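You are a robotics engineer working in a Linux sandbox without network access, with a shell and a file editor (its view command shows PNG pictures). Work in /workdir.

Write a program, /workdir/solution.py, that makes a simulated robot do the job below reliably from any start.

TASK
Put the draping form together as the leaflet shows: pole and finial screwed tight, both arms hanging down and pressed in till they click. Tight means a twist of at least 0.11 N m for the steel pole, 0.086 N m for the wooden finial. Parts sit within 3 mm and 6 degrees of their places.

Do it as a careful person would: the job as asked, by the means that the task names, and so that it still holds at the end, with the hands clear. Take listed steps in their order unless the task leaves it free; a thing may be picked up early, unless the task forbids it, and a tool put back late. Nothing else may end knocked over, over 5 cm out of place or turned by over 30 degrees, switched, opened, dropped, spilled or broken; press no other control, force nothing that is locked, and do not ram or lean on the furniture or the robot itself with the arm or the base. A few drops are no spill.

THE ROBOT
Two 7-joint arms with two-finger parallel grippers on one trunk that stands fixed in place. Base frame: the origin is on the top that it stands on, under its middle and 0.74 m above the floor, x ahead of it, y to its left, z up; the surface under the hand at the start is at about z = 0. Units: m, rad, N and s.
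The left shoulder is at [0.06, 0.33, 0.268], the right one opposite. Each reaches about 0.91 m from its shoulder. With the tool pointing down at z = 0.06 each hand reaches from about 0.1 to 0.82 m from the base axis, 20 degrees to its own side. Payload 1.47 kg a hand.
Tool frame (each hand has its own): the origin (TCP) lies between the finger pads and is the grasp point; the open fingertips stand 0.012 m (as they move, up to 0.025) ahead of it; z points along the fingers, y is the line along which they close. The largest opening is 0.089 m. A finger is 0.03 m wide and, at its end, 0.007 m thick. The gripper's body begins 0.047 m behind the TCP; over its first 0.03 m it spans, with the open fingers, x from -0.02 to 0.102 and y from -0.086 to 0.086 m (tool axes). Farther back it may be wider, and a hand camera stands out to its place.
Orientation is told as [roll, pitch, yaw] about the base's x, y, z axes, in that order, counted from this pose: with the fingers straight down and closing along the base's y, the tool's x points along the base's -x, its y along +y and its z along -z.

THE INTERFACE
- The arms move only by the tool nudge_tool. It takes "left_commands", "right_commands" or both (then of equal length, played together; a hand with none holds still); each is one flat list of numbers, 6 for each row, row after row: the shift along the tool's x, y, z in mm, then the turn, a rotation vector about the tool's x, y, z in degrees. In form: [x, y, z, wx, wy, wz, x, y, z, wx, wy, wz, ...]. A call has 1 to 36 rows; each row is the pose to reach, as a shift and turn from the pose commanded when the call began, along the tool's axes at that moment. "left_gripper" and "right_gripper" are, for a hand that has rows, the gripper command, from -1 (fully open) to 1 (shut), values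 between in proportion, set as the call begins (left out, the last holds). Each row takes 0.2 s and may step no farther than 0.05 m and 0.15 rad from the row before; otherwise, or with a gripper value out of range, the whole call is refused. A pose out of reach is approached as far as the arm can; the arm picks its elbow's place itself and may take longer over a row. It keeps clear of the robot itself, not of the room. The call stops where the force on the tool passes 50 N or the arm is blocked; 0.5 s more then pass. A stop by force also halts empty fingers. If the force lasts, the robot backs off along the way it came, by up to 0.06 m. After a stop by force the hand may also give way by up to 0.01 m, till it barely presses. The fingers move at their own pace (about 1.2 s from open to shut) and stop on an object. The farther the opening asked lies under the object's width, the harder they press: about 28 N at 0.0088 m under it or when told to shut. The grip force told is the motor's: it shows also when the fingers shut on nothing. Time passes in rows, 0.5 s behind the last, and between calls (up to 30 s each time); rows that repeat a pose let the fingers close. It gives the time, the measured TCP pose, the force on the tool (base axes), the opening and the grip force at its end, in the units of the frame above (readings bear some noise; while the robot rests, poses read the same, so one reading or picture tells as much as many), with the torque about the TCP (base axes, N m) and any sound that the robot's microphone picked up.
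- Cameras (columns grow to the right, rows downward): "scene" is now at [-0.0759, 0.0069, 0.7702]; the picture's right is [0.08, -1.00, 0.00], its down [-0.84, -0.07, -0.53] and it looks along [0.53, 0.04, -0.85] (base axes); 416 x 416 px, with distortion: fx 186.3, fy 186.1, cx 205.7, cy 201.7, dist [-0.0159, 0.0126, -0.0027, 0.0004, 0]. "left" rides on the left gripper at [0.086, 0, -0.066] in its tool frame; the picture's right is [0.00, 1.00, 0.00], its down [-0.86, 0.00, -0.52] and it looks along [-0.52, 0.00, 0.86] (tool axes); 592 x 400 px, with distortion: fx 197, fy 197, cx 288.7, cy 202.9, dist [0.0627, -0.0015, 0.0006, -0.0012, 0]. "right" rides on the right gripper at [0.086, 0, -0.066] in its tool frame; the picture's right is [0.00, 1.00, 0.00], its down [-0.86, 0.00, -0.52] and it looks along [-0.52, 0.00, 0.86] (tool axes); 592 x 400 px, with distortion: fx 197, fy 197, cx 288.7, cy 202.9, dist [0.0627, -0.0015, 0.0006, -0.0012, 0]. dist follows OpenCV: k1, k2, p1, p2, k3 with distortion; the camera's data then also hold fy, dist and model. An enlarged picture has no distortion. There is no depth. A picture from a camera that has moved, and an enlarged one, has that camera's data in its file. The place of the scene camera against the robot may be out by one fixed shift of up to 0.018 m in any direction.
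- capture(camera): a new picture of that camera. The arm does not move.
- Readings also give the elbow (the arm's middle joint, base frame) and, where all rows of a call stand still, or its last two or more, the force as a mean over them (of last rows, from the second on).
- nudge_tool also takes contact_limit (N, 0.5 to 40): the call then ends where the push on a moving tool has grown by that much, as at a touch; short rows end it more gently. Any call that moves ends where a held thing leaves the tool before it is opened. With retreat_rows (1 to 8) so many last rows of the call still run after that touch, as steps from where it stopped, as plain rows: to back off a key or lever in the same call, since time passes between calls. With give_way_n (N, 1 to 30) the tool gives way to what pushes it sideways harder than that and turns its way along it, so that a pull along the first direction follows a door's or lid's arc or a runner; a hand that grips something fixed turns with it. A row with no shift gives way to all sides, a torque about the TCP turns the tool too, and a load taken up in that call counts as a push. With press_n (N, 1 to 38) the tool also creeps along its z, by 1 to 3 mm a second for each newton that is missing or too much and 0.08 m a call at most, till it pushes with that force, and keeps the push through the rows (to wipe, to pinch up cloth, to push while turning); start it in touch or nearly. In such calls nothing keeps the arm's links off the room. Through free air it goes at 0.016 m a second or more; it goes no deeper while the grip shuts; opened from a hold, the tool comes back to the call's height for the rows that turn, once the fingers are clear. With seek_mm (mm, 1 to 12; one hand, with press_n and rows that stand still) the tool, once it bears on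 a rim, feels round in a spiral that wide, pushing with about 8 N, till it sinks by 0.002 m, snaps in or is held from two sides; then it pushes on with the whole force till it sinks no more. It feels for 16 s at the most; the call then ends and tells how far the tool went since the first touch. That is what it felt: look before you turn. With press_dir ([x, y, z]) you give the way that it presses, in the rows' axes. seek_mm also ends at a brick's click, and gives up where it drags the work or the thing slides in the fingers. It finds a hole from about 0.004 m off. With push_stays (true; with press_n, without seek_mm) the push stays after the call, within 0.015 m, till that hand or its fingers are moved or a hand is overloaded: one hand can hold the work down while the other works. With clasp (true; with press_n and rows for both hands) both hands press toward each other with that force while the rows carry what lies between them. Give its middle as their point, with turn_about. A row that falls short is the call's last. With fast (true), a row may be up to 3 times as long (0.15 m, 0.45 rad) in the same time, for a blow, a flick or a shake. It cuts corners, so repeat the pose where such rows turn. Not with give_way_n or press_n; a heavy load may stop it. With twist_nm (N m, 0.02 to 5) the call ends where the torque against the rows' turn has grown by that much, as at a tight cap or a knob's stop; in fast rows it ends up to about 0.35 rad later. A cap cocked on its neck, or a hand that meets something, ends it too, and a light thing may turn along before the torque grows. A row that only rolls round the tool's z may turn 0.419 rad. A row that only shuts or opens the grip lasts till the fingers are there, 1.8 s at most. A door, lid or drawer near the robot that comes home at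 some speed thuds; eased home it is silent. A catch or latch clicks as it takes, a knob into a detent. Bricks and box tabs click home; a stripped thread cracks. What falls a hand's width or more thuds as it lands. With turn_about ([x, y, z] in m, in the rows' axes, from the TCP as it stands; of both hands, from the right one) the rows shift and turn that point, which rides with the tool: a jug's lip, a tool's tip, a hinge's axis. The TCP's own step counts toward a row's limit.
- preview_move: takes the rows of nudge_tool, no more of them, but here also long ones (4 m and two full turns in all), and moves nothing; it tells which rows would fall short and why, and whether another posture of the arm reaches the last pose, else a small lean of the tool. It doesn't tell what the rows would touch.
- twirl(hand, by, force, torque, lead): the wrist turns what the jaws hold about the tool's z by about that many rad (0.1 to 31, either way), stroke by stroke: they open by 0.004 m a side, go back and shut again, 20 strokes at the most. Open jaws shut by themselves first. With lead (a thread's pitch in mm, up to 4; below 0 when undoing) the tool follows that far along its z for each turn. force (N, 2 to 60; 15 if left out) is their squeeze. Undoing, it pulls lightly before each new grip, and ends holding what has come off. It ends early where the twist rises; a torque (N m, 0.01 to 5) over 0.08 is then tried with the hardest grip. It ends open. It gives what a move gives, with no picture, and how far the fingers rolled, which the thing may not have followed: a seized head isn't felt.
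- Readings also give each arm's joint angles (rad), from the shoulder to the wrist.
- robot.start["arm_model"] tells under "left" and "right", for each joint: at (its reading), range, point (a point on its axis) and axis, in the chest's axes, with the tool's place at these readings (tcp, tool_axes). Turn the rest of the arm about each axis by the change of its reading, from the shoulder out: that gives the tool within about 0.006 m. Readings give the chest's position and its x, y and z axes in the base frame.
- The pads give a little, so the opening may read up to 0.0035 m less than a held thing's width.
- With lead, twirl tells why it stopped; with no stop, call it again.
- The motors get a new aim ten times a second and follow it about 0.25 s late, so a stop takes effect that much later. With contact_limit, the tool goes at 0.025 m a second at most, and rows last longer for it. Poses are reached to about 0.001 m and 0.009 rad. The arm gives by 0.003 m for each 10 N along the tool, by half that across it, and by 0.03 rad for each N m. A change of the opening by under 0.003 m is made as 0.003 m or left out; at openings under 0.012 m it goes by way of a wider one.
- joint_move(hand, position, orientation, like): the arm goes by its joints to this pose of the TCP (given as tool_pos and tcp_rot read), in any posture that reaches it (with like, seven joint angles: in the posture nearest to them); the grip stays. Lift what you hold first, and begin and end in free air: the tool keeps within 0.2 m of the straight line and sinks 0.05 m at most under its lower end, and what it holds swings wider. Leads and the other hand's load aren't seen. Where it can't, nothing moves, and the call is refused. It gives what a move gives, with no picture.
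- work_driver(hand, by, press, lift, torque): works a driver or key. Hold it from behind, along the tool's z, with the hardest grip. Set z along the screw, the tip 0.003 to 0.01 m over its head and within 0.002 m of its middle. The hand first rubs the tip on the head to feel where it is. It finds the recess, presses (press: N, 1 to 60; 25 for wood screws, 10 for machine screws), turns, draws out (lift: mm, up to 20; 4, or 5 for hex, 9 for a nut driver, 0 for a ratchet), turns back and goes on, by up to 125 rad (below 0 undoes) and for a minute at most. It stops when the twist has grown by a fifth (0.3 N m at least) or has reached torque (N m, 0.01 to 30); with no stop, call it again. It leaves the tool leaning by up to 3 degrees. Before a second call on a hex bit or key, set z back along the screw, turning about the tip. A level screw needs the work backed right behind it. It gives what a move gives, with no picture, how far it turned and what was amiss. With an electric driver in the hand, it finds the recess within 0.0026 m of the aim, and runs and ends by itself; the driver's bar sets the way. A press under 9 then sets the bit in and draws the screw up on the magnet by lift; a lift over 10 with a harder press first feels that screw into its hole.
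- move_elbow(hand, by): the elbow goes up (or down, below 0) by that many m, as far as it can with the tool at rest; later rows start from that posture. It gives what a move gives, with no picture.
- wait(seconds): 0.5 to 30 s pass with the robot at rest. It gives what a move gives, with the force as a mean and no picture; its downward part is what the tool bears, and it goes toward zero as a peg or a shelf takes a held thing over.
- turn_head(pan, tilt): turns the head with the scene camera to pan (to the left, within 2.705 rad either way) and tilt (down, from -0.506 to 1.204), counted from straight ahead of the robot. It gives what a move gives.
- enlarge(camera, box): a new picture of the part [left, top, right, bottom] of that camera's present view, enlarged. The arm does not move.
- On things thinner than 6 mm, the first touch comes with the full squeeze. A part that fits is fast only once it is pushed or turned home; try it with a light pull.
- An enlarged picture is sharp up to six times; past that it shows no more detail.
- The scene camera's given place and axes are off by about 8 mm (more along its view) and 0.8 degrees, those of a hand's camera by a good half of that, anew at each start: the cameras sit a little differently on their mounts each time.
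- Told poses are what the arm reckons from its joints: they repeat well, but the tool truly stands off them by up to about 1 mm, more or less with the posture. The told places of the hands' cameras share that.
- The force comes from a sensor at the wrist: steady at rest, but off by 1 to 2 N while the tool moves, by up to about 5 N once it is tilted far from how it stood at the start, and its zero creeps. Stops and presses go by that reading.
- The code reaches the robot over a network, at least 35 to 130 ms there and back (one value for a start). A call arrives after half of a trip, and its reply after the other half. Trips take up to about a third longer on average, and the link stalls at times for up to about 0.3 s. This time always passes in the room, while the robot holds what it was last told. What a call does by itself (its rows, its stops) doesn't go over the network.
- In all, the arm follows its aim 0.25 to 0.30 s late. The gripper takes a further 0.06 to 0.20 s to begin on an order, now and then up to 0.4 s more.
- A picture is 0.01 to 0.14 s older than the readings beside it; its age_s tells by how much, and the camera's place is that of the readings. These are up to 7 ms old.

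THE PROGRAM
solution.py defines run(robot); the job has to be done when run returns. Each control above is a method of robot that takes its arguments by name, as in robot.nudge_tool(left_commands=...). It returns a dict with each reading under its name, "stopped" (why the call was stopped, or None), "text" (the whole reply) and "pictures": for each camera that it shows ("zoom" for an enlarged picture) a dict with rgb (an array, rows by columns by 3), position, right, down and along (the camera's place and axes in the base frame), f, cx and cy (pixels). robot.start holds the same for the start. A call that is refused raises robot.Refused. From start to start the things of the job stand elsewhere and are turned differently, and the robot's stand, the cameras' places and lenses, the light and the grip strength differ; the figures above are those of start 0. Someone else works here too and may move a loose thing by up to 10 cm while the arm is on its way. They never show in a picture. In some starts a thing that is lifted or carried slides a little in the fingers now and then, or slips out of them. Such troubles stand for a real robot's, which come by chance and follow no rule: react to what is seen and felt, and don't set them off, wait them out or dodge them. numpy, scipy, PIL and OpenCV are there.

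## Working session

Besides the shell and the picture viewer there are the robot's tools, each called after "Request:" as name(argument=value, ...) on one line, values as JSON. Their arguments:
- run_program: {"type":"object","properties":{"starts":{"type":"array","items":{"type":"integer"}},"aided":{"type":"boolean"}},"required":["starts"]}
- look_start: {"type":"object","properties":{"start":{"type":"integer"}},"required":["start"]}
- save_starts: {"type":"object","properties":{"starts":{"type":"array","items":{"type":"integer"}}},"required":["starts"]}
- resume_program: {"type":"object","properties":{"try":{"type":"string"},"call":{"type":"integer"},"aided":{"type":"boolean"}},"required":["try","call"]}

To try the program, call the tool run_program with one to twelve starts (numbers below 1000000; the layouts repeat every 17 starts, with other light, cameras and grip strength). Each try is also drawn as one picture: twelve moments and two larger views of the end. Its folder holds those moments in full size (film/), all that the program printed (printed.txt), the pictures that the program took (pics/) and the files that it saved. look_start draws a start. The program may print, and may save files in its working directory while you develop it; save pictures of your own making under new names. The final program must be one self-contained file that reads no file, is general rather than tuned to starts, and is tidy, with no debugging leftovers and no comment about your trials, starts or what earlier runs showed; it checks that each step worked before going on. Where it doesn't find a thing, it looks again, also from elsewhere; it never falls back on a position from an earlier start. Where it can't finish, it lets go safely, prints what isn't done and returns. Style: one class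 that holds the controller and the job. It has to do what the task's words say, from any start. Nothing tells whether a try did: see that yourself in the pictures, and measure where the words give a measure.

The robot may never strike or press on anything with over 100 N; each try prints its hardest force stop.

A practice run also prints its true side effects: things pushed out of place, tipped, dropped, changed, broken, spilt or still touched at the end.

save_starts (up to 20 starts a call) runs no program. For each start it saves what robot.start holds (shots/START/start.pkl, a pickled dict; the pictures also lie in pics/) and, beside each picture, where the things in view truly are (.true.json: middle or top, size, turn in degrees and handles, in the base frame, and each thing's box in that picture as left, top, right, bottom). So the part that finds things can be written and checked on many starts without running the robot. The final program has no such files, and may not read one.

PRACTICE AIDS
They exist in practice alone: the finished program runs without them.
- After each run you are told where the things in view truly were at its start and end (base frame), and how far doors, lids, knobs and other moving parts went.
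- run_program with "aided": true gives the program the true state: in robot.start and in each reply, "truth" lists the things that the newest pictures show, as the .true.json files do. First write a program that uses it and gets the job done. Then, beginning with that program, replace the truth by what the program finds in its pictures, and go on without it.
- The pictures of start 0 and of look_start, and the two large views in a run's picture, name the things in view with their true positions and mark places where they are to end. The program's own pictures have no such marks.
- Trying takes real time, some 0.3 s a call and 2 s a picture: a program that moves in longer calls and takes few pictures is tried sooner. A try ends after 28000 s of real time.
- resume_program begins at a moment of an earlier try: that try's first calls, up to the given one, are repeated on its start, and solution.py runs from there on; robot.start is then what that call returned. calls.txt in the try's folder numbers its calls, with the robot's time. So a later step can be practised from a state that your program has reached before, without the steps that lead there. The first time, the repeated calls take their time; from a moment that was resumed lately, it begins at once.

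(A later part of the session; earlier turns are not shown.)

```bash
cd /workdir; cat src/20_robot.py
```

```text
    # ---- Talking to the robot ----

    def call(self, control, **arguments):
        reply = getattr(self.robot, control)(**arguments)
        self.now.update({key: value for key, value in reply.items() if key != 'pictures'})
        for hand, load in self.held.items():
            if load is not None and self.opening(hand) < 0.6 * self.girths[hand]:
                self.held[hand], self.aims[hand] = None, self.tool(hand)
                self.things[load[0]] = self.fallen(load[0], self.tool(hand) @ load[1])
                self.dropped.add(load[0])
                raise Setback(f'the {load[0]} slipped out of the fingers')
        return reply

    def tool(self, hand):
        rotation = np.eye(4)
        rotation[:3, :3] = Rotation.from_euler('xyz', self.now[hand + '_tcp_rot']).as_matrix()
        return shift(self.now[hand + '_tool_pos']) @ rotation @ FINGERS_DOWN

    def joints(self, hand):
        return np.array(self.now[hand + '_joint angles'], float)

    def opening(self, hand):
        return self.now[hand + '_grip_width']

    def force(self, hand):
        return np.array(self.now[hand + '_force'], float)

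    def nudge(self, hand, rows, **options):
        """Plays rows, given as poses in the tool's present frame, and keeps track of where the arm is aimed."""
        numbers = [np.r_[row[:3, 3] / MM, rotation_vector(row) / DEG] for row in rows]
        reply = self.call('nudge_tool', **{hand + '_commands': np.ravel(numbers).tolist()}, **options)
        self.aim_at(hand, self.aims[hand] @ rows[-1])
        if reply['stopped'] or 'press_n' in options:
            self.aims[hand][:3, 3] = self.tool(hand)[:3, 3]
        if reply['stopped'] and not options:
            raise Setback(f'the {hand} arm was stopped on its way')
        return reply

    def aim_at(self, hand, pose):
        error = inverse(pose) @ self.tool(hand)
        near = np.linalg.norm(error[:3, 3]) < 0.03 and np.linalg.norm(rotation_vector(error)) < 0.025
        self.aims[hand] = pose.copy() if near else self.tool(hand)
        if np.linalg.norm(error[:3, 3]) > 0.004:
            self.aims[hand][:3, 3] = self.tool(hand)[:3, 3]

    def glide(self, hand, goal, step=0.02, rest=0, **options):
        """Moves the tool straight to a pose; the reply tells whether something stopped it."""
        way = inverse(self.aims[hand]) @ goal
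        count = int(np.ceil(max(np.linalg.norm(way[:3, 3]) / step, np.linalg.norm(rotation_vector(way)) / 0.1, 1)))
        rows = [blend(np.eye(4), way, min(index / count, 1)) for index in range(1, count + rest + 1)]
        while True:
            reply = self.nudge(hand, rows[:36], **options)
            if len(rows) <= 36 or reply['stopped']:
                return reply
            rows = [inverse(rows[35]) @ row for row in rows[36:]]

    def slide(self, hand, offset, **options):
        """Shifts the tool by an offset in the base frame."""
        return self.glide(hand, shift(offset) @ self.aims[hand], **options)

    def slide_both(self, offsets):
        """Shifts both tools at once, each by a small offset in the base frame."""
        reply = self.call('nudge_tool', **{
            hand + '_commands': np.r_[offset @ self.aims[hand][:3, :3] / MM, 0, 0, 0].tolist() * 2
            for hand, offset in offsets.items()})
        for hand, offset in offsets.items():
            self.aims[hand] = shift(offset) @ self.aims[hand]
        return reply

    def rest(self, hand):
        return self.nudge(hand, [np.eye(4)] * 2)

    def steer(self, hand, point, target, slack=0.5 * MM):
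        """Brings a point that rides with the tool onto a target, as nearly as the friction in the joints allows."""
        for share in (1, 0.8, 0.6):
            error = target - place(self.tool(hand), point)
            if np.linalg.norm(error) < slack:
                break
            self.slide(hand, share * error, step=0.01, rest=1)

    def set_opening(self, hand, width):
        command = float(np.clip(1 - 2 * width / FULL_OPENING, -1, 1))
        return self.nudge(hand, [np.eye(4)], **{hand + '_gripper': command})

    # ---- Kinematics ----

    def read_arm(self, hand):
        """The arm's joints as twists about its stretched posture."""
        model = self.now['arm_model'][hand]
        chest = shift(self.now['chest position'])
        chest[:3, :3] = np.array(self.now['chest axes']).T
        tool = shift(model['tcp'])
        tool[:3, :3] = Rotation.from_matrix(np.array(model['tool_axes']).T).as_matrix()
        undo, points, axes, twists = chest, [], [], []
        for point, axis, angle in zip(model['point'], unit(model['axis']), model['at']):
            points.append(place(undo, point))
            axes.append(undo[:3, :3] @ axis)
            undo = undo @ shift(point) @ turn(-angle * axis) @ inverse(shift(point))
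            twist = np.zeros((4, 4))
            twist[:3, :3] = np.cross(np.eye(3), axes[-1])
            twist[:3, 3] = np.cross(points[-1], axes[-1])
            twists.append(twist)
        mirror = np.array([1, 1 if hand == 'right' else -1, 1])
        limits = np.array(model['range'])
        limits[1, 0] = max(limits[1, 0], -1.3)
        return SimpleNamespace(points=np.array(points), axes=np.array(axes), twists=np.array(twists),
                               tool=undo @ tool, limits=limits,
                               balls=points[0] + ARM_BALLS[:, 1:4] * mirror)

    def links(self, hand, postures):
        """For each posture, how each link has moved from the stretched one; the last entry is the tool's pose."""
        arm = self.arms[hand]
        poses = np.empty((len(postures), 9, 4, 4))
        poses[:, 0] = np.eye(4)
        for joint, twist in enumerate(arm.twists):
            angle = postures[:, joint, None, None]
            poses[:, joint + 1] = poses[:, joint] @ (
                np.eye(4) + np.sin(angle) * twist + (1 - np.cos(angle)) * (twist @ twist))
        poses[:, 8] = poses[:, 7] @ arm.tool
        return poses

    def solve(self, hand, goals, postures, rounds):
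        """Moves each posture to its goal; gives the postures, which of them arrived and how freely they move."""
        arm = self.arms[hand]
        postures, busy = postures.copy(), np.arange(len(postures))
        freedom = np.zeros(len(postures))
        for _ in range(rounds):
            poses = self.links(hand, postures[busy])
            tool = poses[:, 8]
            error = np.c_[goals[busy, :3, 3] - tool[:, :3, 3],
                          0.25 * rotation_vector(goals[busy, :3, :3] @ tool[:, :3, :3].transpose(0, 2, 1))]
            axes = np.einsum('njab,jb->nja', poses[:, :7, :3, :3], arm.axes)
            points = np.einsum('njab,jb->nja', poses[:, :7, :3, :3], arm.points) + poses[:, :7, :3, 3]
            jacobian = np.concatenate([np.cross(axes, tool[:, None, :3, 3] - points), 0.25 * axes], axis=2)
            square = jacobian.transpose(0, 2, 1) @ jacobian
            done = np.linalg.norm(error, axis=1) < 3e-4
            if done.any():
                freedom[busy[done]] = np.sqrt(np.maximum(np.linalg.eigvalsh(square[done])[:, 0], 1e-12))
            busy = busy[~done]
            if not len(busy):
                break
            step = (jacobian[~done] @ np.linalg.solve(square[~done] + 4e-4 * np.eye(6), error[~done, :, None]))[..., 0]
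            step *= np.minimum(1, 0.5 / np.abs(step).max(axis=1, keepdims=True))
            postures[busy] = np.clip(postures[busy] + step, arm.limits[:, 0] + 0.2, arm.limits[:, 1] - 0.2)
        return postures, freedom > 0, freedom

    def seeds(self, hand, goals, count):
        """Starting postures for each goal: the present one, the last one planned, and random ones with the elbow up."""
        arm = self.arms[hand]
        wrist = goals[:, :3, 3] - 0.25 * goals[:, :3, 2] - arm.points[0]
        seeds = self.random.uniform((-.9, -.8, -.9, .8, -2.8, -1.2, -2.8), (.9, .8, .9, 2.6, 2.8, 2.6, 2.8),
                                    (len(goals), count, 7))
        seeds[:, :, 0] += np.arctan2(wrist[:, 1], wrist[:, 0])[:, None] * arm.axes[0, 2]
        seeds[:, 0], seeds[:, 1] = self.joints(hand), self.hints[hand]
        return seeds

    # ---- Keeping clear ----

    def hand_balls(self, opening, load=None):
        """Balls round the gripper in the tool frame, and which of them are meant to touch the work."""
        half, tip = opening / 2, fingertip_reach(opening)
        body = [ball for side in (-1, 1) for ball in (
            (0, side * (half + .009), tip - .05, .015), (0, side * (half * .5 + .022), -.046, .016),
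            (0, side * (half * .72 + .044), -.05 - half * .3, .012))]
        fingers = [(x, side * (half + y), tip - z, radius) for side in (-1, 1) for x in (-.008, .008)
                   for y, z, radius in ((.004, .007, .007), (.007, .019, .009), (.007, .033, .009))]
        if load is not None:
            name, grip = load
            balls = np.array(self.kind(name).balls, float)
            fingers += np.c_[place(grip, balls[:, :3]), balls[:, 3]].tolist()
        balls = np.vstack([HAND_BALLS, body, fingers])
        return balls, np.arange(len(balls)) >= len(balls) - len(fingers)

    def arm_balls(self, hand, postures, hand_balls):
        """Centres and radii of all balls of an arm, and the link of each."""
        link = np.r_[ARM_BALLS[:, 0].astype(int), np.full(len(hand_balls), 8)]
        poses = self.links(hand, postures)[:, link]
        local = np.vstack([self.arms[hand].balls, hand_balls[:, :3]])
        centres = np.einsum('nsab,sb->nsa', poses[..., :3, :3], local) + poses[..., :3, 3]
        return centres, np.r_[ARM_BALLS[:, 4], hand_balls[:, 3]], link

    def standing_balls(self, hand, posture=None, balls=None):
        """Centres and radii of an arm's balls, with its load, as it stands now or in the given posture."""
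        posture = self.joints(hand) if posture is None else posture
        balls = self.hand_balls(self.opening(hand), self.held[hand])[0] if balls is None else balls
        centres, radii, _ = self.arm_balls(hand, posture[None], balls)
        return centres[0], radii

    def scenery(self, things=None):
        """All solids as arrays, the table last, with the name of the thing that each belongs to."""
        solids = [('room', solid) for solid in POST + self.walls]
        if self.lost:
            height = max(self.kind(name).points[:, 2].max() for name in self.lost) + 0.016
            solids += [('unseen', box((.25, -.9, 0), (.9, .9, height))), ('unseen', box((.05, -.11, 0), (.9, .11, height)))]
        for name, pose in {**self.things, **(things or {})}.items():
            if pose is not None:
                solids += [(name, (pose @ local, half, rounding)) for local, half, rounding in self.kind(name).solids]
        solids.append(('table', box((-2, -2, -1), (2, 2, 0))))
        return SimpleNamespace(names=np.array([name for name, _ in solids]),
                               inward=np.array([inverse(solid[0])[:3] for _, solid in solids], np.float32),
                               halves=np.array([solid[1] for _, solid in solids], np.float32),
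                               roundings=np.array([solid[2] for _, solid in solids], np.float32))

    @staticmethod
    def distances(points, scenery):
        """The distance of each point from each solid, below zero inside."""
        flat = np.asarray(points, np.float32).reshape(-1, 3)
        x, y, z = (np.abs(flat @ scenery.inward[:, axis, :3].T + scenery.inward[:, axis, 3]) - scenery.halves[:, axis]
                   for axis in range(3))
        side = np.sqrt(np.maximum(x, 0) ** 2 + np.maximum(y, 0) ** 2) + np.minimum(np.maximum(x, y), 0)
        side -= scenery.roundings
        outside = np.sqrt(np.maximum(side, 0) ** 2 + np.maximum(z, 0) ** 2)
        return (outside + np.minimum(np.maximum(side, z), 0)).reshape(*np.shape(points)[:-1], -1)

    def situation(self, hand, opening=None, load='as now', touching=(), things=None, other='as now'):
        """What a hand has to keep clear of. Its fingers and load may touch the things named in touching.

        Other gives the balls of the other arm; None stands for as much of it as cannot get out of the way."""
        load = self.held[hand] if isinstance(load, str) else load
        balls, working = self.hand_balls(self.opening(hand) if opening is None else opening, load)
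        scenery = self.scenery(things)
        return SimpleNamespace(
            hand=hand, balls=balls, working=working, scenery=scenery, close=bool(touching),
            allowed=100 * np.outer(working, np.isin(scenery.names, touching)).astype(np.float32),
            other=self.standing_balls(OTHER[hand]) if isinstance(other, str) else other or self.column(OTHER[hand]),
            meeting='hand' in touching, tall=any(name in TOP_HEAVY for name in (*touching[:1], *(load or ())[:1])))

    def column(self, hand):
        """The balls round the part of an arm that stays where it is."""
        return self.arms[hand].balls[:4], ARM_BALLS[:4, 4]

    def hand_room(self, situation, tools):
        """The room that the gripper alone has to spare at each of these poses; the other arm's links get a wide berth."""
        balls, (others, radii), margin = situation.balls, situation.other, 0.002 if situation.close else 0.02
        centres = np.einsum('nab,sb->nsa', tools[:, :3, :3], balls[:, :3]) + tools[:, None, :3, 3]
        room = (self.distances(centres, situation.scenery) + situation.allowed).min(axis=2) - margin
        gaps = self.gaps(centres, others) - radii - np.where(radii > HAND_BALLS[:, 3].max(), 0.029, margin + 0.004)
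        room = np.minimum(room, gaps.min(axis=2) + 100 * situation.working * situation.meeting)
        return (room - balls[:, 3]).min(axis=1)

    @staticmethod
    def gaps(first, second):
        square = (first ** 2).sum(-1)[..., None] + (second ** 2).sum(-1)[..., None, :]
        return np.sqrt(np.maximum(square - 2 * first @ np.swapaxes(second, -1, -2), 0))

    def room(self, situation, postures):
        """The room that the whole arm has to spare in each posture, beyond its safety margins."""
        if len(postures) > 200:
            return np.concatenate([self.room(situation, postures[start:start + 200])
                                   for start in range(0, len(postures), 200)])
        centres, radii, link = self.arm_balls(situation.hand, postures, situation.balls)
        moving = np.flatnonzero((link >= 2) & (link < 8))
        room = self.distances(centres[:, moving], situation.scenery).min(axis=2) - 0.02
        gaps = self.gaps(centres[:, moving], situation.other[0]) - situation.other[1]
        room = np.minimum(room, gaps.min(axis=2) - 0.025)
        room = (room - radii[moving]).min(axis=1)
        inner = np.flatnonzero(link <= 5)
        apart = (link[:, None] - link[inner] >= 3) & ((link[:, None] > 5) | (link[inner] <= 1) | (link[:, None] == 5))
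        margin = 0.02 + (link[:, None] == 8) * np.array([.009, .009, 0, 0, 0, -.015])[link[inner]]
        own = self.gaps(centres, centres[:, inner]) - radii[:, None] - radii[inner] - margin
        tools = self.links(situation.hand, postures)[:, 8]
        return np.minimum.reduce([room, own[:, apart].min(axis=1), self.hand_room(situation, tools)])

    # ---- Planning ----

    def rate(self, hand, tracks, situations, tries=14):
        """Finds the best posture for each track, a row of tool poses with one situation for each.

        Gives the postures at the first pose and their costs, which are infinite where no posture can follow."""
        tracks = np.array(tracks)
        best, costs = np.zeros((max(len(tracks), 1), 7)), np.full(max(len(tracks), 1), np.inf)
        if not len(tracks):
            return best, costs
        rooms = np.min([self.hand_room(situation, tracks[:, index]) for index, situation in enumerate(situations)], 0)
        owner = np.flatnonzero(rooms > 0)
        if not len(owner):
            return best, costs
        tries = max(tries, 3 * tries // len(owner))
        postures, owner = self.seeds(hand, tracks[owner, 0], tries).reshape(-1, 7), np.repeat(owner, tries)
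        first, worst = None, np.zeros(len(owner))
        limits = self.arms[hand].limits
        for index, situation in enumerate(situations):
            moved, fine, freedom = self.solve(hand, tracks[owner, index], postures, 15 if index else 40)
            if index:
                fine &= np.abs(moved - postures).max(axis=1) < 0.9
            room = np.full(len(owner), -1.0)
            if fine.any():
                room[fine] = self.room(situation, moved[fine])
            slack = np.minimum(moved - limits[:, 0], limits[:, 1] - moved).min(axis=1)
            worst = np.maximum(worst, 2 * np.maximum(1 - room / 0.03, 0) ** 2 + 6 * np.maximum(0.6 - slack, 0)
                               + 60 * np.maximum(0.07 - freedom, 0) + np.maximum(np.abs(moved[:, 2]) - 1, 0)
                               + 1.5 * (moved[:, 5] < 0))
            keep = (room > 0) & (freedom > 0.02) & ~(situation.tall & (moved[:, 5] < 0.3))
            first = (moved if first is None else first)[keep]
            postures, owner, worst = moved[keep], owner[keep], worst[keep]
            if not len(owner):
                return best, costs
        total = worst + 0.15 * np.abs(first - self.joints(hand)) @ (1.5, 1.5, 1.5, 1, 1, 1, 0.5)
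        for posture in self.shunned[hand]:
            total += 1.5 * (np.abs(postures - posture)[:, :6].max(axis=1) < 0.5)
        for index in np.argsort(-total):
            best[owner[index]], costs[owner[index]] = first[index], total[index]
        return best, costs

    def lean(self, hand, postures):
        """For each posture, the turn that would bring a load upright that must not swing in the fingers."""
        if self.held[hand] is None or self.held[hand][0] not in TOP_HEAVY or self.load_pose(hand)[2, 2] < 0.9:
            return np.zeros((len(postures), 3))
        up = self.links(hand, postures)[:, 8, :3, :3] @ self.held[hand][1][:3, 2]
        return unit(np.cross(up, Z)) * np.arccos(np.clip(up[:, 2:], -1, 1))

    def levelled(self, hand, postures):
        """The nearest postures in which such a load hangs upright."""
        lean = self.lean(hand, postures)
        if not lean.any():
            return postures
        tools = self.links(hand, postures)[:, 8]
        tools[:, :3, :3] = Rotation.from_rotvec(lean).as_matrix() @ tools[:, :3, :3]
        return self.solve(hand, tools, postures, 6)[0]

    def find_path(self, situation, start, goal):
        """A free way through joint space, as a short list of postures; empty if there is none."""
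        weights = np.array([0.7, 0.7, 0.55, 0.55, 0.35, 0.35, 0.15])
        ends = np.minimum(self.room(situation, np.array([start, goal])), 0) - 1e-4
        limits = self.arms[situation.hand].limits + (0.2, -0.2)

        def free_part(first, second):
            count = int(np.linalg.norm((second - first) * weights) / 0.015) + 2
            postures = self.levelled(situation.hand, first + np.linspace(0, 1, count)[1:, None] * (second - first))
            least = sum(end * (np.linalg.norm((postures - posture) * weights, axis=1) < 0.12)
                        for end, posture in zip(ends, (start, goal)))
            blocked = np.flatnonzero((self.room(situation, postures) < least)
                                     | (np.abs(np.diff(postures, axis=0, prepend=[first])).max(axis=1) > 0.5)
                                     | (np.linalg.norm(self.lean(situation.hand, postures), axis=1) > 0.1))
            return postures[:max(blocked[0] - 1, 0)] if len(blocked) else postures, not len(blocked)

        def trace(tree, index):
            return [] if index < 0 else trace(tree, tree[index][1]) + [tree[index][0]]

        def grow(tree, target, longest):
            lengths = np.linalg.norm((np.array([node for node, _ in tree]) - target) * weights, axis=1)
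            near = int(lengths.argmin())
            share = min(1, longest / max(lengths[near], 1e-9))
            postures, whole = free_part(tree[near][0], tree[near][0] + share * (target - tree[near][0]))
            if len(postures):
                tree.append((postures[-1], near))
            return len(postures) > 0, whole and share == 1

        if free_part(start, goal)[1]:
            return [start, goal]
        trees = [(start, -1)], [(goal, -1)]
        for attempt in range(500):
            target = start + self.random.uniform() * (goal - start) + self.random.normal(0, 0.5 + attempt / 200, 7)
            tree, opposite = trees[attempt % 2], trees[1 - attempt % 2]
            if grow(tree, np.clip(target, *limits.T), 0.35)[0] and grow(opposite, tree[-1][0], 9)[1]:
                break
        else:
            return []
        path = trace(trees[0], len(trees[0]) - 1) + trace(trees[1], len(trees[1]) - 1)[::-1][1:]
        for _ in range(2):
            inner = [first + share * (second - first) for first, second in zip(path, path[1:])
                     for share in (0, 1 / 3, 2 / 3)]
            dense = [path[0], *self.levelled(situation.hand, np.array(inner[1:])), path[-1]]
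            path, index = [dense[0]], 0
            while index < len(dense) - 1:
                index = next((far for far in range(len(dense) - 1, index + 1, -1)
                              if free_part(dense[index], dense[far])[1]), index + 1)
                path.append(dense[index])
            path.reverse()
        return path

    def legs(self, hand, first, second):
        """Splits a joint move until the tool stays near the straight line, and its load upright, in each piece."""
        postures = first + np.linspace(0, 1, 13)[:, None] * (second - first)
        points = self.links(hand, postures)[:, 8, :3, 3]
        stray = np.linalg.norm(points - np.linspace(points[0], points[-1], 13), axis=1).max()
        sink = min(points[0, 2], points[-1, 2]) - points[:, 2].min()
        lean = np.linalg.norm(self.lean(hand, postures), axis=1)
        span = np.abs(second - first).max()
        if span < 0.15 or (stray < 0.1 and sink < 0.025 and span < 1.6 and lean.max() < max(lean[0], lean[-1]) + 0.05):
            return [second]
        middle = self.levelled(hand, postures[6:7])[0]
        return self.legs(hand, first, middle) + self.legs(hand, middle, second)

    def travel(self, hand, posture, goal=None):
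        """Takes the arm round all obstacles to a posture; tells whether it got there."""
        for berth, insist in ((0.015, False), (0.04, False), (0.015, True), (0, True), (0, True)):
            situation = self.situation(hand)
            situation.scenery.roundings += berth
            path = self.find_path(situation, self.joints(hand), posture)
            stops = [stop for first, second in zip(path, path[1:]) for stop in self.legs(hand, first, second)]
            if stops and all(self.swing(hand, stop, goal if stop is stops[-1] else None, insist) for stop in stops):
                return True
        return False

    def swing(self, hand, posture, pose, insist):
        """One joint move; tells whether the arm ended as planned. If it is refused, insisting makes it in short rows."""
        pose = self.links(hand, posture[None])[0, 8] if pose is None else pose
        try:
            reply = self.call('joint_move', hand=hand, position=pose[:3, 3].tolist(), like=posture.tolist(),
                              orientation=roll_pitch_yaw(pose @ FINGERS_DOWN))
        except self.robot.Refused:
            self.note('REFUSED', insist, self.joints(hand), posture)
            stops = np.linspace(self.joints(hand), posture, int(np.abs(posture - self.joints(hand)).max() / 0.15) + 2)[1:]
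            return insist and all(self.arrived(hand, stop, self.glide(hand, tool, step=0.03))
                                  for stop, tool in zip(stops, [*self.links(hand, stops)[:-1, 8], pose]))
        self.aim_at(hand, pose)
        return self.arrived(hand, posture, reply)

    def arrived(self, hand, posture, reply):
        """Whether a move through free air has left the whole arm where it was planned to be."""
        self.berths[hand] = self.aims[hand].copy(), self.joints(hand)
        planned, reached = (self.standing_balls(hand, angles)[0] for angles in (posture, None))
        self.note(*(('STRAYED', reply['stopped'], posture, self.joints(hand)) * bool(reply['stopped'] or np.abs(planned - reached).max() > 0.03)))
        if reply['stopped']:
            raise Setback(f'the {hand} arm was stopped on its way')
        return np.abs(planned - reached).max() < 0.03

    def go_to_best(self, hand, tracks, situations, penalties=0):
        """Travels to the first pose of the cheapest track that can be reached and gives its index, or None."""
        postures, costs = self.rate(hand, tracks, situations, 14 if len(tracks) > 60 else 28)
        costs = costs + penalties
        self.note('  best', hand, len(costs), np.isfinite(costs).sum(), costs.min(), postures[costs.argmin()])
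        for index in np.argsort(costs)[:5]:
            if np.isfinite(costs[index]) and self.travel(hand, postures[index], tracks[index][0]):
                return index
        return None

    def track_balls(self, hand, tracks, situations, penalties=0, tries=28):
        """The cost of following the cheapest of the tracks, and the balls of the arm all along it."""
        postures, costs = self.rate(hand, tracks, situations, tries)
        best = np.argmin(costs + penalties)
        if not np.isfinite(costs[best]):
            return np.inf, self.column(hand)
        self.hints[hand] = postures[best]
        postures = self.solve(hand, np.array(tracks[best]), np.tile(postures[best], (len(situations), 1)), 30)[0]
        centres, radii, _ = self.arm_balls(hand, postures, situations[-1].balls)
        return (costs + penalties)[best], (centres.reshape(-1, 3), np.tile(radii, len(postures)))

    def approach(self, hand, tracks, situations, penalties=0):
        """Like go_to_best, after the other hand has made way."""
        if not len(tracks):
            return None
        for situation in situations:
            situation.other = self.column(OTHER[hand])
        cost, balls = self.track_balls(hand, tracks, situations, penalties)
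        if not np.isfinite(cost):
            return None
        self.park(OTHER[hand], balls)
        for situation in situations:
            situation.other = self.standing_balls(OTHER[hand])
        return self.go_to_best(hand, tracks, situations, penalties)
```

```bash
cd /workdir; cat runs/060_start121/printed.txt; echo ---; cat runs/060_start122/printed.txt; cat dev/devbase.py; cat dev/e8.py; ls runs | tail -30
```

```text
the neck plate: the plate slipped out of the fingers
the first arm: the arm 1 was not found
the second arm: arm 2 cannot be handed over
the second arm: arm 2 cannot be handed over
the second arm: no place was found for the arm 2
the second arm: the fingers did not close on the arm 2 as they should
the second arm: no place was found for the arm 2
the second arm: the fingers did not close on the arm 2 as they should
the second arm: no place was found for the arm 2
the second arm: the fingers did not close on the arm 2 as they should
the second arm: no place was found for the arm 2
the second arm: arm 2 cannot be handed over
the second arm: no place was found for the arm 2
the second arm: the fingers did not close on the arm 2 as they should
the second arm: no place was found for the arm 2
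the second arm: arm 2 cannot be handed over
Not done: the second arm, setting the torso straight
withdrawing: no place was found for the arm 2
withdrawing: no place was found for the arm 2
---
the second arm: the fingers did not close on the arm 2 as they should
the second arm: the fingers did not close on the arm 2 as they should
the second arm: the fingers did not close on the arm 2 as they should
The draping form is put together.
import pickle, time, base64, zlib, traceback
np.set_printoptions(precision=4, suppress=True, linewidth=160)
NAMES={'cast iron foot':'foot','ring pincushion':'ring','skirt cage':'cage','linen torso':'torso','neck plate':'plate','steel pole':'pole','wooden finial':'finial','padded arm':'arm','draping form leaflet':'leaflet','peg block':'block'}
LYING_ARM = frame((-.005, -.0764, .0237), (-.499, -.019, .866), (.867, 0, .499))
def bright(rgb): return np.ascontiguousarray((255*(rgb[:,:,::-1]/255.)**.7).astype(np.uint8))
def draw(j,view,guesses,label='',sc=1):
    im=bright(view.rgb)
    if sc!=1: im=cv2.resize(im,None,fx=sc,fy=sc,interpolation=cv2.INTER_CUBIC)
    P=[inverse(j.eye(view))@(view.tools[g.hand]@g.pose if g.hand else g.pose) for g in guesses]
    B=[place(p,g.skin.triangles) for p,g in zip(P,guesses)]
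    for k,(g,p) in enumerate(zip(guesses,P)):
        e,s,n=j.outline(view,g.skin,p,B[:k]+B[k+1:]+j.screens(view,[n for q in guesses for n in q.names]))
        E=g.skin.edges[e]; uv=j.pixels(view.lens,place(p,E[:,0]+s[:,None]*(E[:,1]-E[:,0])))
        for u in (uv+.5)*sc-.5: cv2.circle(im,tuple(np.rint(u*16).astype(int)),10,[(0,0,255),(0,255,0),(255,0,255)][k%3],-1,cv2.LINE_AA,4)
    cv2.putText(im,label,(3,14),0,.45,(0,255,255),1)
    return im
def fmt(x):
    if isinstance(x,np.ndarray): return '['+' '.join('%.4g'%v for v in np.round(x,4).ravel() if 1)+']' if np.abs(x).max()<1.0 else '['+' '.join('%.2f'%v for v in x.ravel())+']'
    if isinstance(x,(float,np.floating)): return '%.4g'%x
    return str(x)
class Dev(DrapingFormJob):
    calls=0; fits=0; saving=True; quiet=False
    def note(self,*w):
        if not w: return
        line='[%.0f #%d c%.0f] '%(self.now['time_s'],self.calls,time.process_time())+' '.join(fmt(x) for x in w)
        if self.saving: open('log.txt','a').write(line+'\n')
        if not self.quiet: print(line)
    def call(self,control,**a):
        r=super().call(control,**a); self.calls+=1
        if self.saving: open('replies.txt','a').write('#%d %s %s\n%s\n'%(self.calls,control,{k:v for k,v in a.items() if 'commands' not in k},r['text']))
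        return r
    def fit(self,views,guesses,*a,**k):
        super().fit(views,guesses,*a,**k)
        if self.saving and not self.searching:
            self.fits+=1
            for i,v in enumerate(views):
                cv2.imwrite('fit_%04d_%03d_%d.jpg'%(self.calls,self.fits,i),draw(self,v,guesses,'#%d '%self.calls+' '.join('%s %.2f'%(g.names[0],g.score) for g in guesses)))
    searching=False
    def best_fit(self,views,guesses,*a,**k):
        s,self.searching=self.searching,True
        try: g=super().best_fit(views,guesses,*a,**k)
        finally: self.searching=s
        if self.saving and not s:
            self.fits+=1; cv2.imwrite('fit_%04d_%03d_b.jpg'%(self.calls,self.fits),draw(self,views[0],[g],'#%d best %s %.2f'%(self.calls,g.names[0],g.score)))
        return g
    def record(self,v):
        if self.saving:
            w={k:x for k,x in vars(v).items() if k not in('rgb','tints','slopes')}; w['jpg']=cv2.imencode('.jpg',v.rgb,[cv2.IMWRITE_JPEG_QUALITY,96,cv2.IMWRITE_JPEG_SAMPLING_FACTOR,cv2.IMWRITE_JPEG_SAMPLING_FACTOR_444])[1]
            pickle.dump((w,{k:x for k,x in vars(self).items() if k in('things','mounts','held','now','form','table','walls','arms','lost')}),open('rec_%04d.pkl'%self.calls,'wb'))
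        return v
    def zoom(self,*a,**k): return self.record(super().zoom(*a,**k))
    def panorama(self,*a,**k): return self.record(super().panorama(*a,**k))
    def search(self,view,name,*a,**k):
        self.searching=True
        try: G=super().search(view,name,*a,**k)
        finally: self.searching=False
        if self.saving:
            self.fits+=1; cv2.imwrite('fit_%04d_%03d_s.jpg'%(self.calls,self.fits),draw(self,view,G[:1],'#%d search %s '%(self.calls,name)+' '.join('%.2f'%g.merit for g in G[:4])))
        return G
    def confirmed(self,view,name):
        self.searching=True
        try: return super().confirmed(view,name)
        finally: self.searching=False
    def mark(self,tag):
        self.note('MARK',tag)
        if self.saving: pickle.dump({k:v for k,v in vars(self).items() if k not in('robot','overviews','until')},open('state_%s.pkl'%tag,'wb'))
        if tag==self.until: raise StopIteration
    until=None
    def part(self,first,last=None):
        self.quiet=True; self.until='step%s'%last
        try: self.work(first)
        except StopIteration: print('reached',self.until)
        except Exception: self.note(traceback.format_exc()); print(traceback.format_exc()[-900:])
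    @classmethod
    def restore(cls,robot,blob):
        j=cls.__new__(cls); j.dropped=set(); j.girths=dict(left=.005,right=.005); vars(j).update(pickle.loads(zlib.decompress(base64.b64decode(blob)))); j.robot=robot; j.overviews={}
        j.now.update({k:v for k,v in robot.start.items() if k!='pictures'}); return j
    def load_truth(self):
        k=0
        for t in self.now['truth']:
            n=NAMES[t['name']]
            if n=='arm': k+=1; n='arm %d'%k
            z=t['foot_top_z'][0] if n=='pole' else t['centre'][2] if n=='finial' else 0
            self.things[n]=shift(t['centre'][0],t['centre'][1],z)@turn(Z*t['yaw']*DEG)@(LYING_ARM if n[:3]=='arm' else np.eye(4))
        L=self.things['leaflet']
        self.walls=[box((-2,.13,0),(2,1,2),L),box((.9,-2,0),(2,2,2),L)]
    def from_truth(self,name):
        self.capture('scene')
        t=[t for t in self.now['truth'] if NAMES[t['name']]==name][0]
        self.things[name]=shift(t['centre'][0],t['centre'][1],0)@turn(Z*t['yaw']*DEG)
        if name=='finial':
            c=np.array(t['centre']); h='left' if c[1]>self.things['foot'][1,3] else 'right'; self.park(OTHER[h])
            vs=[self.look_at(h,c,.035,self.lookouts(c,[.2],[60*DEG,75*DEG],AROUND),[name])]; G=[]; s=self.saving; self.saving=False
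            for a in AROUND[::2]:
                T=self.resting(name,turn(Z*a)@turn(Y*t['tilt']*DEG),c); G.append(self.guess(name,T,(4,4,.5,3,3,15),pivot=shift(c))); self.fit(vs,G[-1:],(30,20,14,8,4,2.5))
            self.saving=s; g=max(G,key=lambda g:g.score); self.note('finial',g.score,g.pose[:3,2]); self.things[name]=g.pose
    cap=14
    def persist(self,label,step,attempts=14): return super().persist(label,step,self.cap)
def run(robot):
    j=Dev(robot); j.quiet=True
    try: j.work()
    except Exception: j.note(traceback.format_exc()); print(traceback.format_exc()[-900:]); j.mark('crash')
046_start99
047_start99
048_start99
049_start99
050_start99
051_start102
051_start104
051_start105
051_start106
051_start107
051_start109
052_start109
053_start106
054_start110
054_start111
054_start113
054_start114
054_start115
054_start116
055_start110
056_start110
057_start110
058_start110
059_start110
060_start117
060_start118
060_start119
060_start120
060_start121
060_start122
```

```bash
cd /workdir; head -c 1200 runs/060_start122/calls.txt; echo; wc -l runs/060_start122/calls.txt; ls runs/060_start122; ls runs/060_start122/pics | tail -5; grep -n "gripper" runs/060_start122/calls.txt | tail -40 | cut -c1-220
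```

```text
1 0.1 s capture
2 2.2 s nudge_tool
3 3.6 s nudge_tool
4 4.8 s turn_head
5 4.8 s capture
6 7.3 s joint_move
7 9.5 s joint_move
8 11.3 s joint_move
9 11.3 s capture
10 11.4 s enlarge
11 11.5 s enlarge
12 11.6 s enlarge
13 11.7 s enlarge
14 11.8 s enlarge
15 11.8 s enlarge
16 11.9 s enlarge
17 12.0 s enlarge
18 14.7 s joint_move
19 15.8 s nudge_tool
20 15.8 s enlarge
21 32.4 s joint_move
22 35.1 s joint_move
23 36.1 s nudge_tool
24 36.2 s enlarge
25 38.9 s joint_move
26 39.9 s nudge_tool
27 40.0 s enlarge
28 43.4 s joint_move
29 44.5 s nudge_tool
30 44.5 s enlarge
31 47.1 s joint_move
32 49.7 s joint_move
33 50.7 s nudge_tool
34 50.8 s enlarge
35 57.3 s joint_move
36 58.3 s nudge_tool
37 58.4 s enlarge
38 64.0 s joint_move
39 66.3 s joint_move
40 68.4 s joint_move
41 70.2 s nudge_tool
42 70.3 s enlarge
43 72.5 s joint_move
44 73.5 s nudge_tool
45 73.6 s enlarge
46 75.5 s joint_move
47 77.3 s joint_move
48 78.3 s nudge_tool
49 78.4 s enlarge
50 80.2 s joint_move
51 81.9 s joint_move
52 83.0 s nudge_tool
53 83.0 s enlarge
54 84.8 s joint_move
55 85.8 s nudge_tool
56 85.8 s enlarge
57 88.5 s joint_move
58 91.1 s joint_move
59 92.1 s nudge_tool
60 92.2 s enlarge
61 94.1 s joint_move
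62 95
1006 runs/060_start122/calls.txt
calls.txt
film
film.png
pics
printed.txt
solution.py
988_zoom.png
994_zoom.json
994_zoom.png
998_zoom.json
998_zoom.png
```

```bash
cd /workdir; cat src/35_finding.py
```

```text
    # ---- Finding things ----

    @staticmethod
    def likeness(view, colour):
        """How near each pixel comes to a colour, from 0 to 1. The bluest part of the picture is taken for the table."""
        if not hasattr(view, 'tints'):
            red, green, blue = np.log(cv2.GaussianBlur(view.rgb.astype(np.float32), (0, 0), 0.8) + 4).transpose(2, 0, 1)
            tints = np.dstack([red - green, blue - green, green])
            view.tints = tints - np.median(tints[blue - red >= np.percentile(blue - red, 75)], axis=0)
        middle, spread = np.array(COLOURS[colour], np.float32)
        return 1 / (1 + ((((view.tints - middle) / spread) ** 2).sum(axis=2) / 5) ** 3)

    def sample(self, view, image, points, outside=0.0):
        """The values of an image of this view where these points of the room appear."""
        spots = self.pixels(view.lens, place(inverse(self.eye(view)), points)).clip(-9, 9999)
        return ndimage.map_coordinates(image, np.moveaxis(spots, -1, 0)[::-1], order=0, cval=outside)

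    def covered(self, view, names=()):
        """The part of a picture that the robot or one of the named things takes up."""
        mask, inward = np.zeros(view.rgb.shape[:2], np.uint8), inverse(self.eye(view))
        ball = unit(np.random.default_rng(0).normal(size=(150, 3)))
        clouds = [centre + radius * ball for centre, radius in zip(*view.balls)]
        for cloud in clouds + [place(self.things[name], self.kind(name).points) for name in names]:
            cloud = place(inward, cloud)
            if cloud[:, 2].min() > 0.02:
                cv2.fillConvexPoly(mask, cv2.convexHull(self.pixels(view.lens, cloud).astype(np.int32)), 1)
        return mask > 0

    def find_table(self, view):
        """Finds the table's top. The room's walls run along its far edge and its right one."""
        votes = np.where(self.covered(view), 0, (self.likeness(view, 'table') > 0.5) - 0.15).astype(np.float32)
        steps = np.arange(-1.3, 1.3, 0.01)
        grid = np.dstack([*np.meshgrid(steps, steps), np.zeros((len(steps),) * 2)])
        best = -np.inf
        for angle in np.arange(-140, -39, 1.5) * DEG:
            sums = cv2.boxFilter(self.sample(view, votes, place(turn(Z * angle), grid)), -1,
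                                 tuple(np.rint(TABLE_SIZE / 0.01).astype(int).tolist()), borderType=cv2.BORDER_CONSTANT)
            if sums.max() > best:
                best, self.table = sums.max(), turn(Z * angle) @ shift(grid.reshape(-1, 3)[sums.argmax()])
        right, far = TABLE_SIZE / 2
        self.walls = [box((-2, far, 0), (2, 2, 2), self.table), box((right + 0.05, -2, 0), (2, 2, 2), self.table)]

    def on_table(self, spots, margin=0.0):
        return (np.abs(place(inverse(self.table), spots)[..., :2]) < TABLE_SIZE / 2 - margin).all(axis=-1)

    def attitudes(self, name):
        """All the ways in which a thing can rest on the table with its middle over the origin.

        The torso and the pincushion stand upright unless they have had a fall."""
        kind, poses = self.kind(name), []
        for rest in kind.rests[:1] if name in ('torso', 'ring') and name not in self.dropped else kind.rests:
            span = kind.period if abs(rest[2, 2]) > 0.999 else 2 * np.pi
            reach = np.linalg.norm(place(rest, kind.points - kind.middle)[:, :2], axis=1).max()
            count = int(span * reach / (2.5 * kind.grain)) + 1
            poses += [self.resting(name, turn(Z * span * index / count) @ rest, np.zeros(3)) for index in range(count)]
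        return poses

    def colours(self, name):
        """The colours that a thing may show; a fall can turn up the wooden base of the pincushion."""
        return [self.kind(name).colour] + ['wood'] * (name == 'ring' and name in self.dropped)

    def tint(self, view, name):
        """How near each pixel comes to one of a thing's colours."""
        return np.max([self.likeness(view, colour) for colour in self.colours(name)], axis=0)

    def colour_map(self, view, name, scale):
        """Where a picture looks like a thing; what is known to be something else is left undecided.

        Bare steel has little colour of its own, so it has to stand out from what is round it as well."""
        likeness = self.tint(view, name)
        if self.kind(name).colour == 'steel':
            around = cv2.medianBlur(view.rgb, 2 * int(np.clip(0.02 * scale, 2, 60)) + 1)
            step = np.log(cv2.GaussianBlur(view.rgb.astype(np.float32), (0, 0), 0.8) + 4) - np.log(around + np.float32(4))
            likeness *= 1 - np.exp(-((step[..., 0] - step[..., 2]) / 0.13) ** 2 - (step[..., 1] / 0.22) ** 2)
        others = [other for other, pose in self.things.items() if pose is not None and other != name
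                  and self.kind(other).colour in (*self.colours(name), 'paper') and self.kind(other).colour != 'steel']
        return np.where(self.covered(view, others), 0.2, likeness).astype(np.float32)

    def placements(self, view, name, colours, spots, blur):
        """Poses at these spots of the table in which a thing matches the colours and the edges, the best first."""
        kind, inward, found = self.kind(name), inverse(self.eye(view)), []
        soft = cv2.GaussianBlur(cv2.dilate(colours, np.ones((int(blur) + 1,) * 2)), (0, 0), blur / 2)
        wide = cv2.dilate(soft, np.ones((int(blur * (1 + 2 * kind.radius / kind.grain)),) * 2))
        for attitude in self.attitudes(name):
            left = spots[self.sample(view, wide, spots + place(attitude, kind.middle)) > 0.4]
            for number, least in ((3, 0.15), (12, 0.25), (48, 0.3)):
                shade = self.sample(view, soft, left[:, None] + place(attitude, kind.samples[:number]), 0.2).mean(axis=1)
                left, shade = left[shade > least], shade[shade > least]
            for _ in range(3):
                if not len(left):
                    break
                best = left[shade.argmax()]
                near = np.linalg.norm(left - best, axis=1) < 0.08
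                tried = np.flatnonzero(near)[np.argsort(-shade[near])[:200]]
                edge, share, normals = self.outline(view, kind.skin, inward @ shift(best) @ attitude, spacing=3 * blur)
                if len(edge) > 8:
                    ends = place(attitude, kind.skin.edges[edge, :2])
                    points = place(inward, (ends[:, 0] + share[:, None] * (ends[:, 1] - ends[:, 0]))[:, None] + left[tried])
                    contrast = self.contrast(view, self.pixels(view.lens, points), normals, blur)
                    merit = shade[tried] * np.minimum(contrast / 0.4, 1).mean(axis=0)
                    found.append((merit.max(), shift(left[tried[merit.argmax()]]) @ attitude))
                left, shade = left[~near], shade[~near]
        return [pose for _, pose in sorted(found, key=lambda item: -item[0])]

    def search(self, view, name, middle=(0.3, 0, 0), reach=0.75):
        """Guesses at where a thing lies within reach of a point of the table, the best first."""
        kind = self.kind(name)
        scale = view.lens[0, 0] / np.linalg.norm(self.eye(view)[:3, 3] - middle)
        blur = float(np.clip(np.rint(0.6 * kind.grain * scale), 1, 12))
        colours = self.colour_map(view, name, scale)
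        steps = np.arange(-reach, reach, kind.grain)
        spots = np.stack(np.meshgrid(steps + middle[0], steps + middle[1], [0]), -1).reshape(-1, 3)
        spots, guesses = spots[self.on_table(spots, 0 if name in self.dropped else 0.04)], []
        for pose in self.perches(view, name) or self.placements(view, name, colours, spots, blur):
            rivals = [guess for guess in guesses
                      if np.linalg.norm(place(guess.pose, kind.middle) - place(pose, kind.middle)) < 0.6 * kind.radius]
            if len(guesses) < 12 and len(rivals) < 4 and all(
                    np.linalg.norm(rotation_vector(inverse(rival.pose) @ pose)) > 0.5 for rival in rivals):
                guesses.append(self.loose_guess(name, pose))
        for guess in guesses:
            self.fit([view], [guess], [max(step * blur, 2.5) for step in (4, 2.5, 1.5, 0.8, 0)])
            guess.merit = guess.score * self.distinctness(view, guess, colours, blur) * self.likelihood([view], guess)
        return sorted(guesses, key=lambda guess: -guess.merit)

    def distinctness(self, view, guess, colours, blur):
        """How much more a picture has a thing's colour within the guess's outline than just outside it."""
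        kind, inward = self.kind(guess.names[0]), inverse(self.eye(view)) @ guess.pose
        mask = np.zeros(colours.shape, np.uint8)
        corners = self.pixels(view.lens, place(inward, kind.points)).clip(-9999, 9999)
        cv2.fillConvexPoly(mask, cv2.convexHull(corners.astype(np.int32)), 1)
        rim = cv2.dilate(mask, np.ones((int(8 * blur) + 1,) * 2)) > cv2.dilate(mask, np.ones((int(2 * blur) + 1,) * 2))
        inside = self.sample(view, cv2.dilate(colours, np.ones((3, 3))), place(guess.pose, kind.samples), 0.2).mean()
        return np.sqrt(max(inside - colours[rim].sum() / max(rim.sum(), 1), 0))

    def likelihood(self, views, guess):
        """Less than one for a part that lies otherwise than such parts are laid out, or than its colours tell."""
        name, upness = guess.names[0], guess.pose[2, 2]
        if name == 'ring' and abs(upness) > 0.9:
            top = place(guess.pose, [0.018 * heading(angle) + 0.024 * Z * (upness > 0) for angle in AROUND])
            velvet, wood = (sum(self.sample(view, self.likeness(view, colour), top).sum() for view in views)
                            for colour in ('velvet', 'wood'))
            return 1 if (wood > velvet) == (upness < 0) else 0.6
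        return 1 if name.split()[0] in ('arm', 'finial') or upness > 0.99 else 0.8

    def perches(self, view, name):
        """The pose of the pole on a peg of its block, as a list that is empty unless the picture shows it there."""
        if name != 'pole' or self.things.get('block') is None:
            return []
        pole = self.best_fit([view], [self.loose_guess(name, self.things['block'] @ shift(along, 0, .016))
                                      for along in (-.03, .03)], (14, 8, 4, 2.5))
        return [pole.pose] * int(pole.score > 0.5 and pole.count > 15)

    def loose_guess(self, name, pose):
        """A guess for a thing that rests on the table."""
        kind = self.kind(name)
        if name.startswith('arm'):
            pivot = shift(place(pose @ LIMB, (0, 0, -.075))) @ turn(Z * bearing((pose @ LIMB)[:3, 2]))
            return self.guess(name, pose, (5, 5, .3, 12, 0, 4), pivot=pivot)
        spread = (.3, 0, 0, 5 * (kind.period > 0)) if abs(pose[2, 2]) > 0.99 else (.5, 3, 3, 8)
        return self.guess(name, pose, (kind.grain / MM * 2,) * 2 + spread)

    def overview(self, vantage, scale=3):
        """A picture of the table from the head, or of a part of it from a hand held high; None if there is none."""
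        if vantage not in self.overviews:
            camera, spot = vantage
            for hand in HANDS:
                if hand != camera:
                    self.park(hand)
            if spot is None:
                view = self.panorama(camera, [(x, y, z) for x in (0, .75) for y in (-.6, .6) for z in (0, .27)], scale)
            else:
                lookouts = self.lookouts(np.array(spot), (.48, .54), np.array([62, 74, 86]) * DEG, AROUND)
                view = None if self.held[camera] else self.look_at(camera, np.array(spot), .25, lookouts, THINGS)
            self.overviews[vantage] = view
        return self.overviews[vantage]

    def locate(self, names):
        """Looks for things all over the table: from the head, and from the hands for as long as one is in doubt."""
        merits = dict.fromkeys(names, 0.35)
        self.things.update(dict.fromkeys(names))
        self.lost |= set(names)
        for vantage in VANTAGES:
            doubtful = [name for name in names if merits[name] < 0.6]
            view = self.overview(vantage) if doubtful else None
            for name in doubtful if view is not None else ():
                for guess in self.search(view, name)[:1]:
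                    self.note('  located', vantage[0], name, guess.merit, guess.pose[:3, 3])
                    if guess.merit > merits[name]:
                        merits[name], self.things[name] = guess.merit, guess.pose
        self.lost -= set(names)

    def confirmed(self, view, name):
        """A thing's pose as fitted anew to a picture, and whether the picture agrees with it; None if it can't tell."""
        guess = self.loose_guess(name, self.things[name])
        self.fit([view], [guess], (14, 8, 4, 2.5))
        return guess.pose, None if guess.count < 12 or 0.3 < guess.score < 0.55 else guess.score > 0.3

    def loose(self):
        return [name for name in THINGS if self.things.get(name) is not None and name not in self.form]

    def align_head(self):
        """Finds how the head's camera really sits, from the foot as a hand's camera has measured it."""
        view = self.overview(VANTAGES[0])
        for seen in self.search(view, 'foot', self.things['foot'][:3, 3], 0.07)[:1]:
            self.mounts['scene'] = inverse(view.told) @ shift((self.things['foot'] - seen.pose)[:3, 3]) @ self.eye(view)
            self.fit([view], [self.guess('foot', self.things['foot'], np.zeros(6))], camera='scene')

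    def survey(self):
        """Finds the table and all that is on it, and checks the cameras against each other."""
        self.find_table(self.capture('scene'))
        self.lost, self.overviews = set(THINGS), {}
        for hand in HANDS:
            self.slide(hand, Z * max(0.45 - self.tool(hand)[2, 3], 0), step=0.04)
        self.call('turn_head', pan=0, tilt=1.0)
        self.lenses['scene'] = self.call('capture', camera='scene')['pictures']['scene']
        self.locate(['foot'])
        if self.things['foot'] is None:
            raise Setback('the foot was not found')
        middle = self.things['foot'][:3, 3]
        view = self.look_from_near(middle, 0.16, 0, ['foot'])
        for guess in self.search(view, 'foot', middle, 0.07)[:1] if view is not None else ():
            self.things['foot'] = guess.pose
            self.align_head()
        self.locate(THINGS[1:])
        self.mark('located')
        if any(self.things[name] is None for name in ('leaflet', 'torso', 'pole', 'cage')):
            raise Setback('not all of the tall things were found')
        for hand in HANDS:
            self.calibrate(hand)
        self.align_head()
        self.locate(THINGS[1:])

    def refresh(self):
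        """Checks in a new picture from the head that all is where it was, and looks for what is not."""
        self.overviews = {}
        view = self.overview(VANTAGES[0], scale=2)
        self.overviews = {}
        form = self.form_guess((6, 6, .5, 0, 0, 0))
        self.fit([view], [form])
        moved = [name for name in THINGS if name not in self.form and self.holder(name) is None
                 and (self.things[name] is None or self.confirmed(view, name)[1] is False)]
        self.note('refresh', form.score, form.count, (form.pose - self.things['foot'])[:3, 3] / MM, moved)
        if form.count > 30 and form.score < 0.45:
            self.find_form()
        self.locate(moved)

    def find_form(self):
        stack = {name: self.things.pop(name) for name in self.form}
        self.locate(['foot'])
        found = self.things['foot']
        self.things.update(stack)
        if found is None:
            raise Setback('the foot was not found')
        self.move_form(found)
        view = 'torso' in self.form and self.look_from_near(place(self.things['torso'], 0.16 * Z), 0.1, 0, self.form)
        if view:
            self.look_at_torso(view.camera)

    def inspect(self, name):
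        """Measures from close by, and from two sides, where a loose thing is and how it lies."""
        self.things[name] = None if self.things[name] is None else self.find_lying(name)
        if self.things[name] is None and name in self.dropped:
            self.things[name] = self.find_caught(name)
        if self.things[name] is None:
            self.dropped.add(name)
            raise Setback(f'the {name} was not found')

    def find_lying(self, name):
        """The pose of a thing on the table, near where it is thought to be; None if it is not there."""
        kind, views, guesses = self.kind(name), [], []
        for reach in (0.12, 0.04):
            middle = place(self.things[name], kind.middle)
            view = self.look_from_near(middle, kind.radius, 0.8 * reach - 0.01, [name, 'block'], *views)
            if view is None:
                break
            if not views:
                self.update_neighbours(view, name)
            views.append(view)
            guesses += [guess for guess in self.search(view, name, middle * (1, 1, 0), reach)[:4] if guess.merit > 0.2]
            if not guesses:
                break
            self.things[name] = guesses[0].pose
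        for guess in guesses:
            guess.spread[2] = 5 * MM if name in ('finial', 'pole') else guess.spread[2]
            room = self.distances(place(guess.pose, kind.points), self.scenery({name: None}))[:, :-1].min()
            if name in self.dropped and room < 0:
                guess.spread[2:5] = np.maximum(guess.spread[2:5], (5 * MM, 6 * DEG, 6 * DEG))
            self.fit(views, [guess], (30, 20, 14, 8, 4, 2.5))
        best = max((guess for guess in guesses if guess.count > 30), default=None,
                   key=lambda guess: (guess.score + guess.worst) * self.likelihood(views, guess))
        best = best and self.polish(views, best)
        self.note('inspected', name, np.array([guess.score for guess in guesses] + [0]), best and best.worst, best and best.pose[:3, 3], best and best.pose[:3, 2])
        return best.pose if best is not None and best.worst > 0.4 else None

    def most_coloured(self, views, name, spots):
        """Of some points of the room, the one that has a part's colour in the most pictures."""
        kind, votes = self.kind(name), []
        for view in views:
            blur = 0.4 * kind.radius * view.lens[0, 0] / np.linalg.norm(self.eye(view)[:3, 3] - spots.mean(axis=0))
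            votes.append(self.sample(view, cv2.GaussianBlur(self.likeness(view, kind.colour), (0, 0), blur), spots))
        return spots[np.sort(votes, axis=0)[-3:].prod(axis=0).argmax()]

    def views_of(self, spot, size, elevations=(25, 40, 55)):
        """Up to two close pictures of a spot on or near the form, from different sides."""
        views = []
        for _ in range(2):
            view = self.look_from_near(spot, size, 0.03, self.form, *views, elevations=elevations)
            views += [view] * (view is not None)
        return views

    def hiding_places(self, name):
        """Pictures and guesses for a part that is not on the table: on its seat, or wherever its colour shows."""
        kind = self.kind(name)
        if name in SEATS and SEATS[name][0] in self.form:
            spot = place(self.seat(name), kind.middle)
            views = self.views_of(spot, kind.radius)
            yield views, [self.guess(name, self.seat(name) @ shift(0, 0, height) @ turn(Z * kind.period * share),
                                     (2, 2, 2, 1, 1, 5))
                          for height in (0, 0.003, 0.006) for share in np.arange(0, 1, 1 / (1 + 5 * (kind.period > 0)))]
            yield views, self.tumbled(name, views, spot)
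        if name in ('ring', 'plate', 'finial'):
            points = np.concatenate([place(self.things[other], self.kind(other).points)
                                     for other in self.form + self.loose()
                                     if self.kind(other).colour not in (kind.colour, 'paper')])
            spot = self.most_coloured([view for view in map(self.overview, VANTAGES) if view is not None], name,
                                      self.random.normal(self.random.choice(points, 50000), kind.radius / 2))
            views = self.views_of(spot, kind.radius)
            yield views, self.tumbled(name, views, spot)

    def tumbled(self, name, views, spot):
        """Guesses for a part in any attitude near a spot."""
        kind = self.kind(name)
        if views and kind.colour not in ('steel', 'linen'):
            spot = self.most_coloured(views, name, self.random.normal(spot, 0.012, (5000, 3)))
        return [self.guess(name, shift(spot) @ turn(Z * angle) @ turn(Y * tilt) @ shift(-kind.middle),
                           (4, 4, 4, 10, 10, 10))
                for tilt in AROUND[:13:2] for angle in AROUND[::3]]

    def find_caught(self, name):
        """The pose of a dropped part that is on its seat or is caught on something; None if none is seen."""
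        kind = self.kind(name)
        for views, guesses in self.hiding_places(name):
            if len(views) == 2:
                best = self.best_fit(views, guesses, (30, 20, 14, 8, 4, 2.5))
                points = place(best.pose, kind.samples)
                colour = min(self.sample(view, self.tint(view, name), points).mean() for view in views)
                self.note('caught', name, best.worst, best.count, colour, best.pose[:3, 3], best.pose[:3, 2])
                if best.worst > 0.42 and colour > 0.25:
                    return best.pose
        return None

    def update_neighbours(self, view, name):
        """Takes from a close picture of one thing what it shows of the others."""
        for other in self.loose():
            pose, agreed = self.confirmed(view, other)
            if agreed and other != name:
                self.things[other] = pose
            elif (name, other) == ('pole', 'block'):
                for guess in self.search(view, other, pose[:3, 3], 0.12)[:1]:
                    self.things[other] = guess.pose if guess.merit > 0.5 else self.things[other]
```

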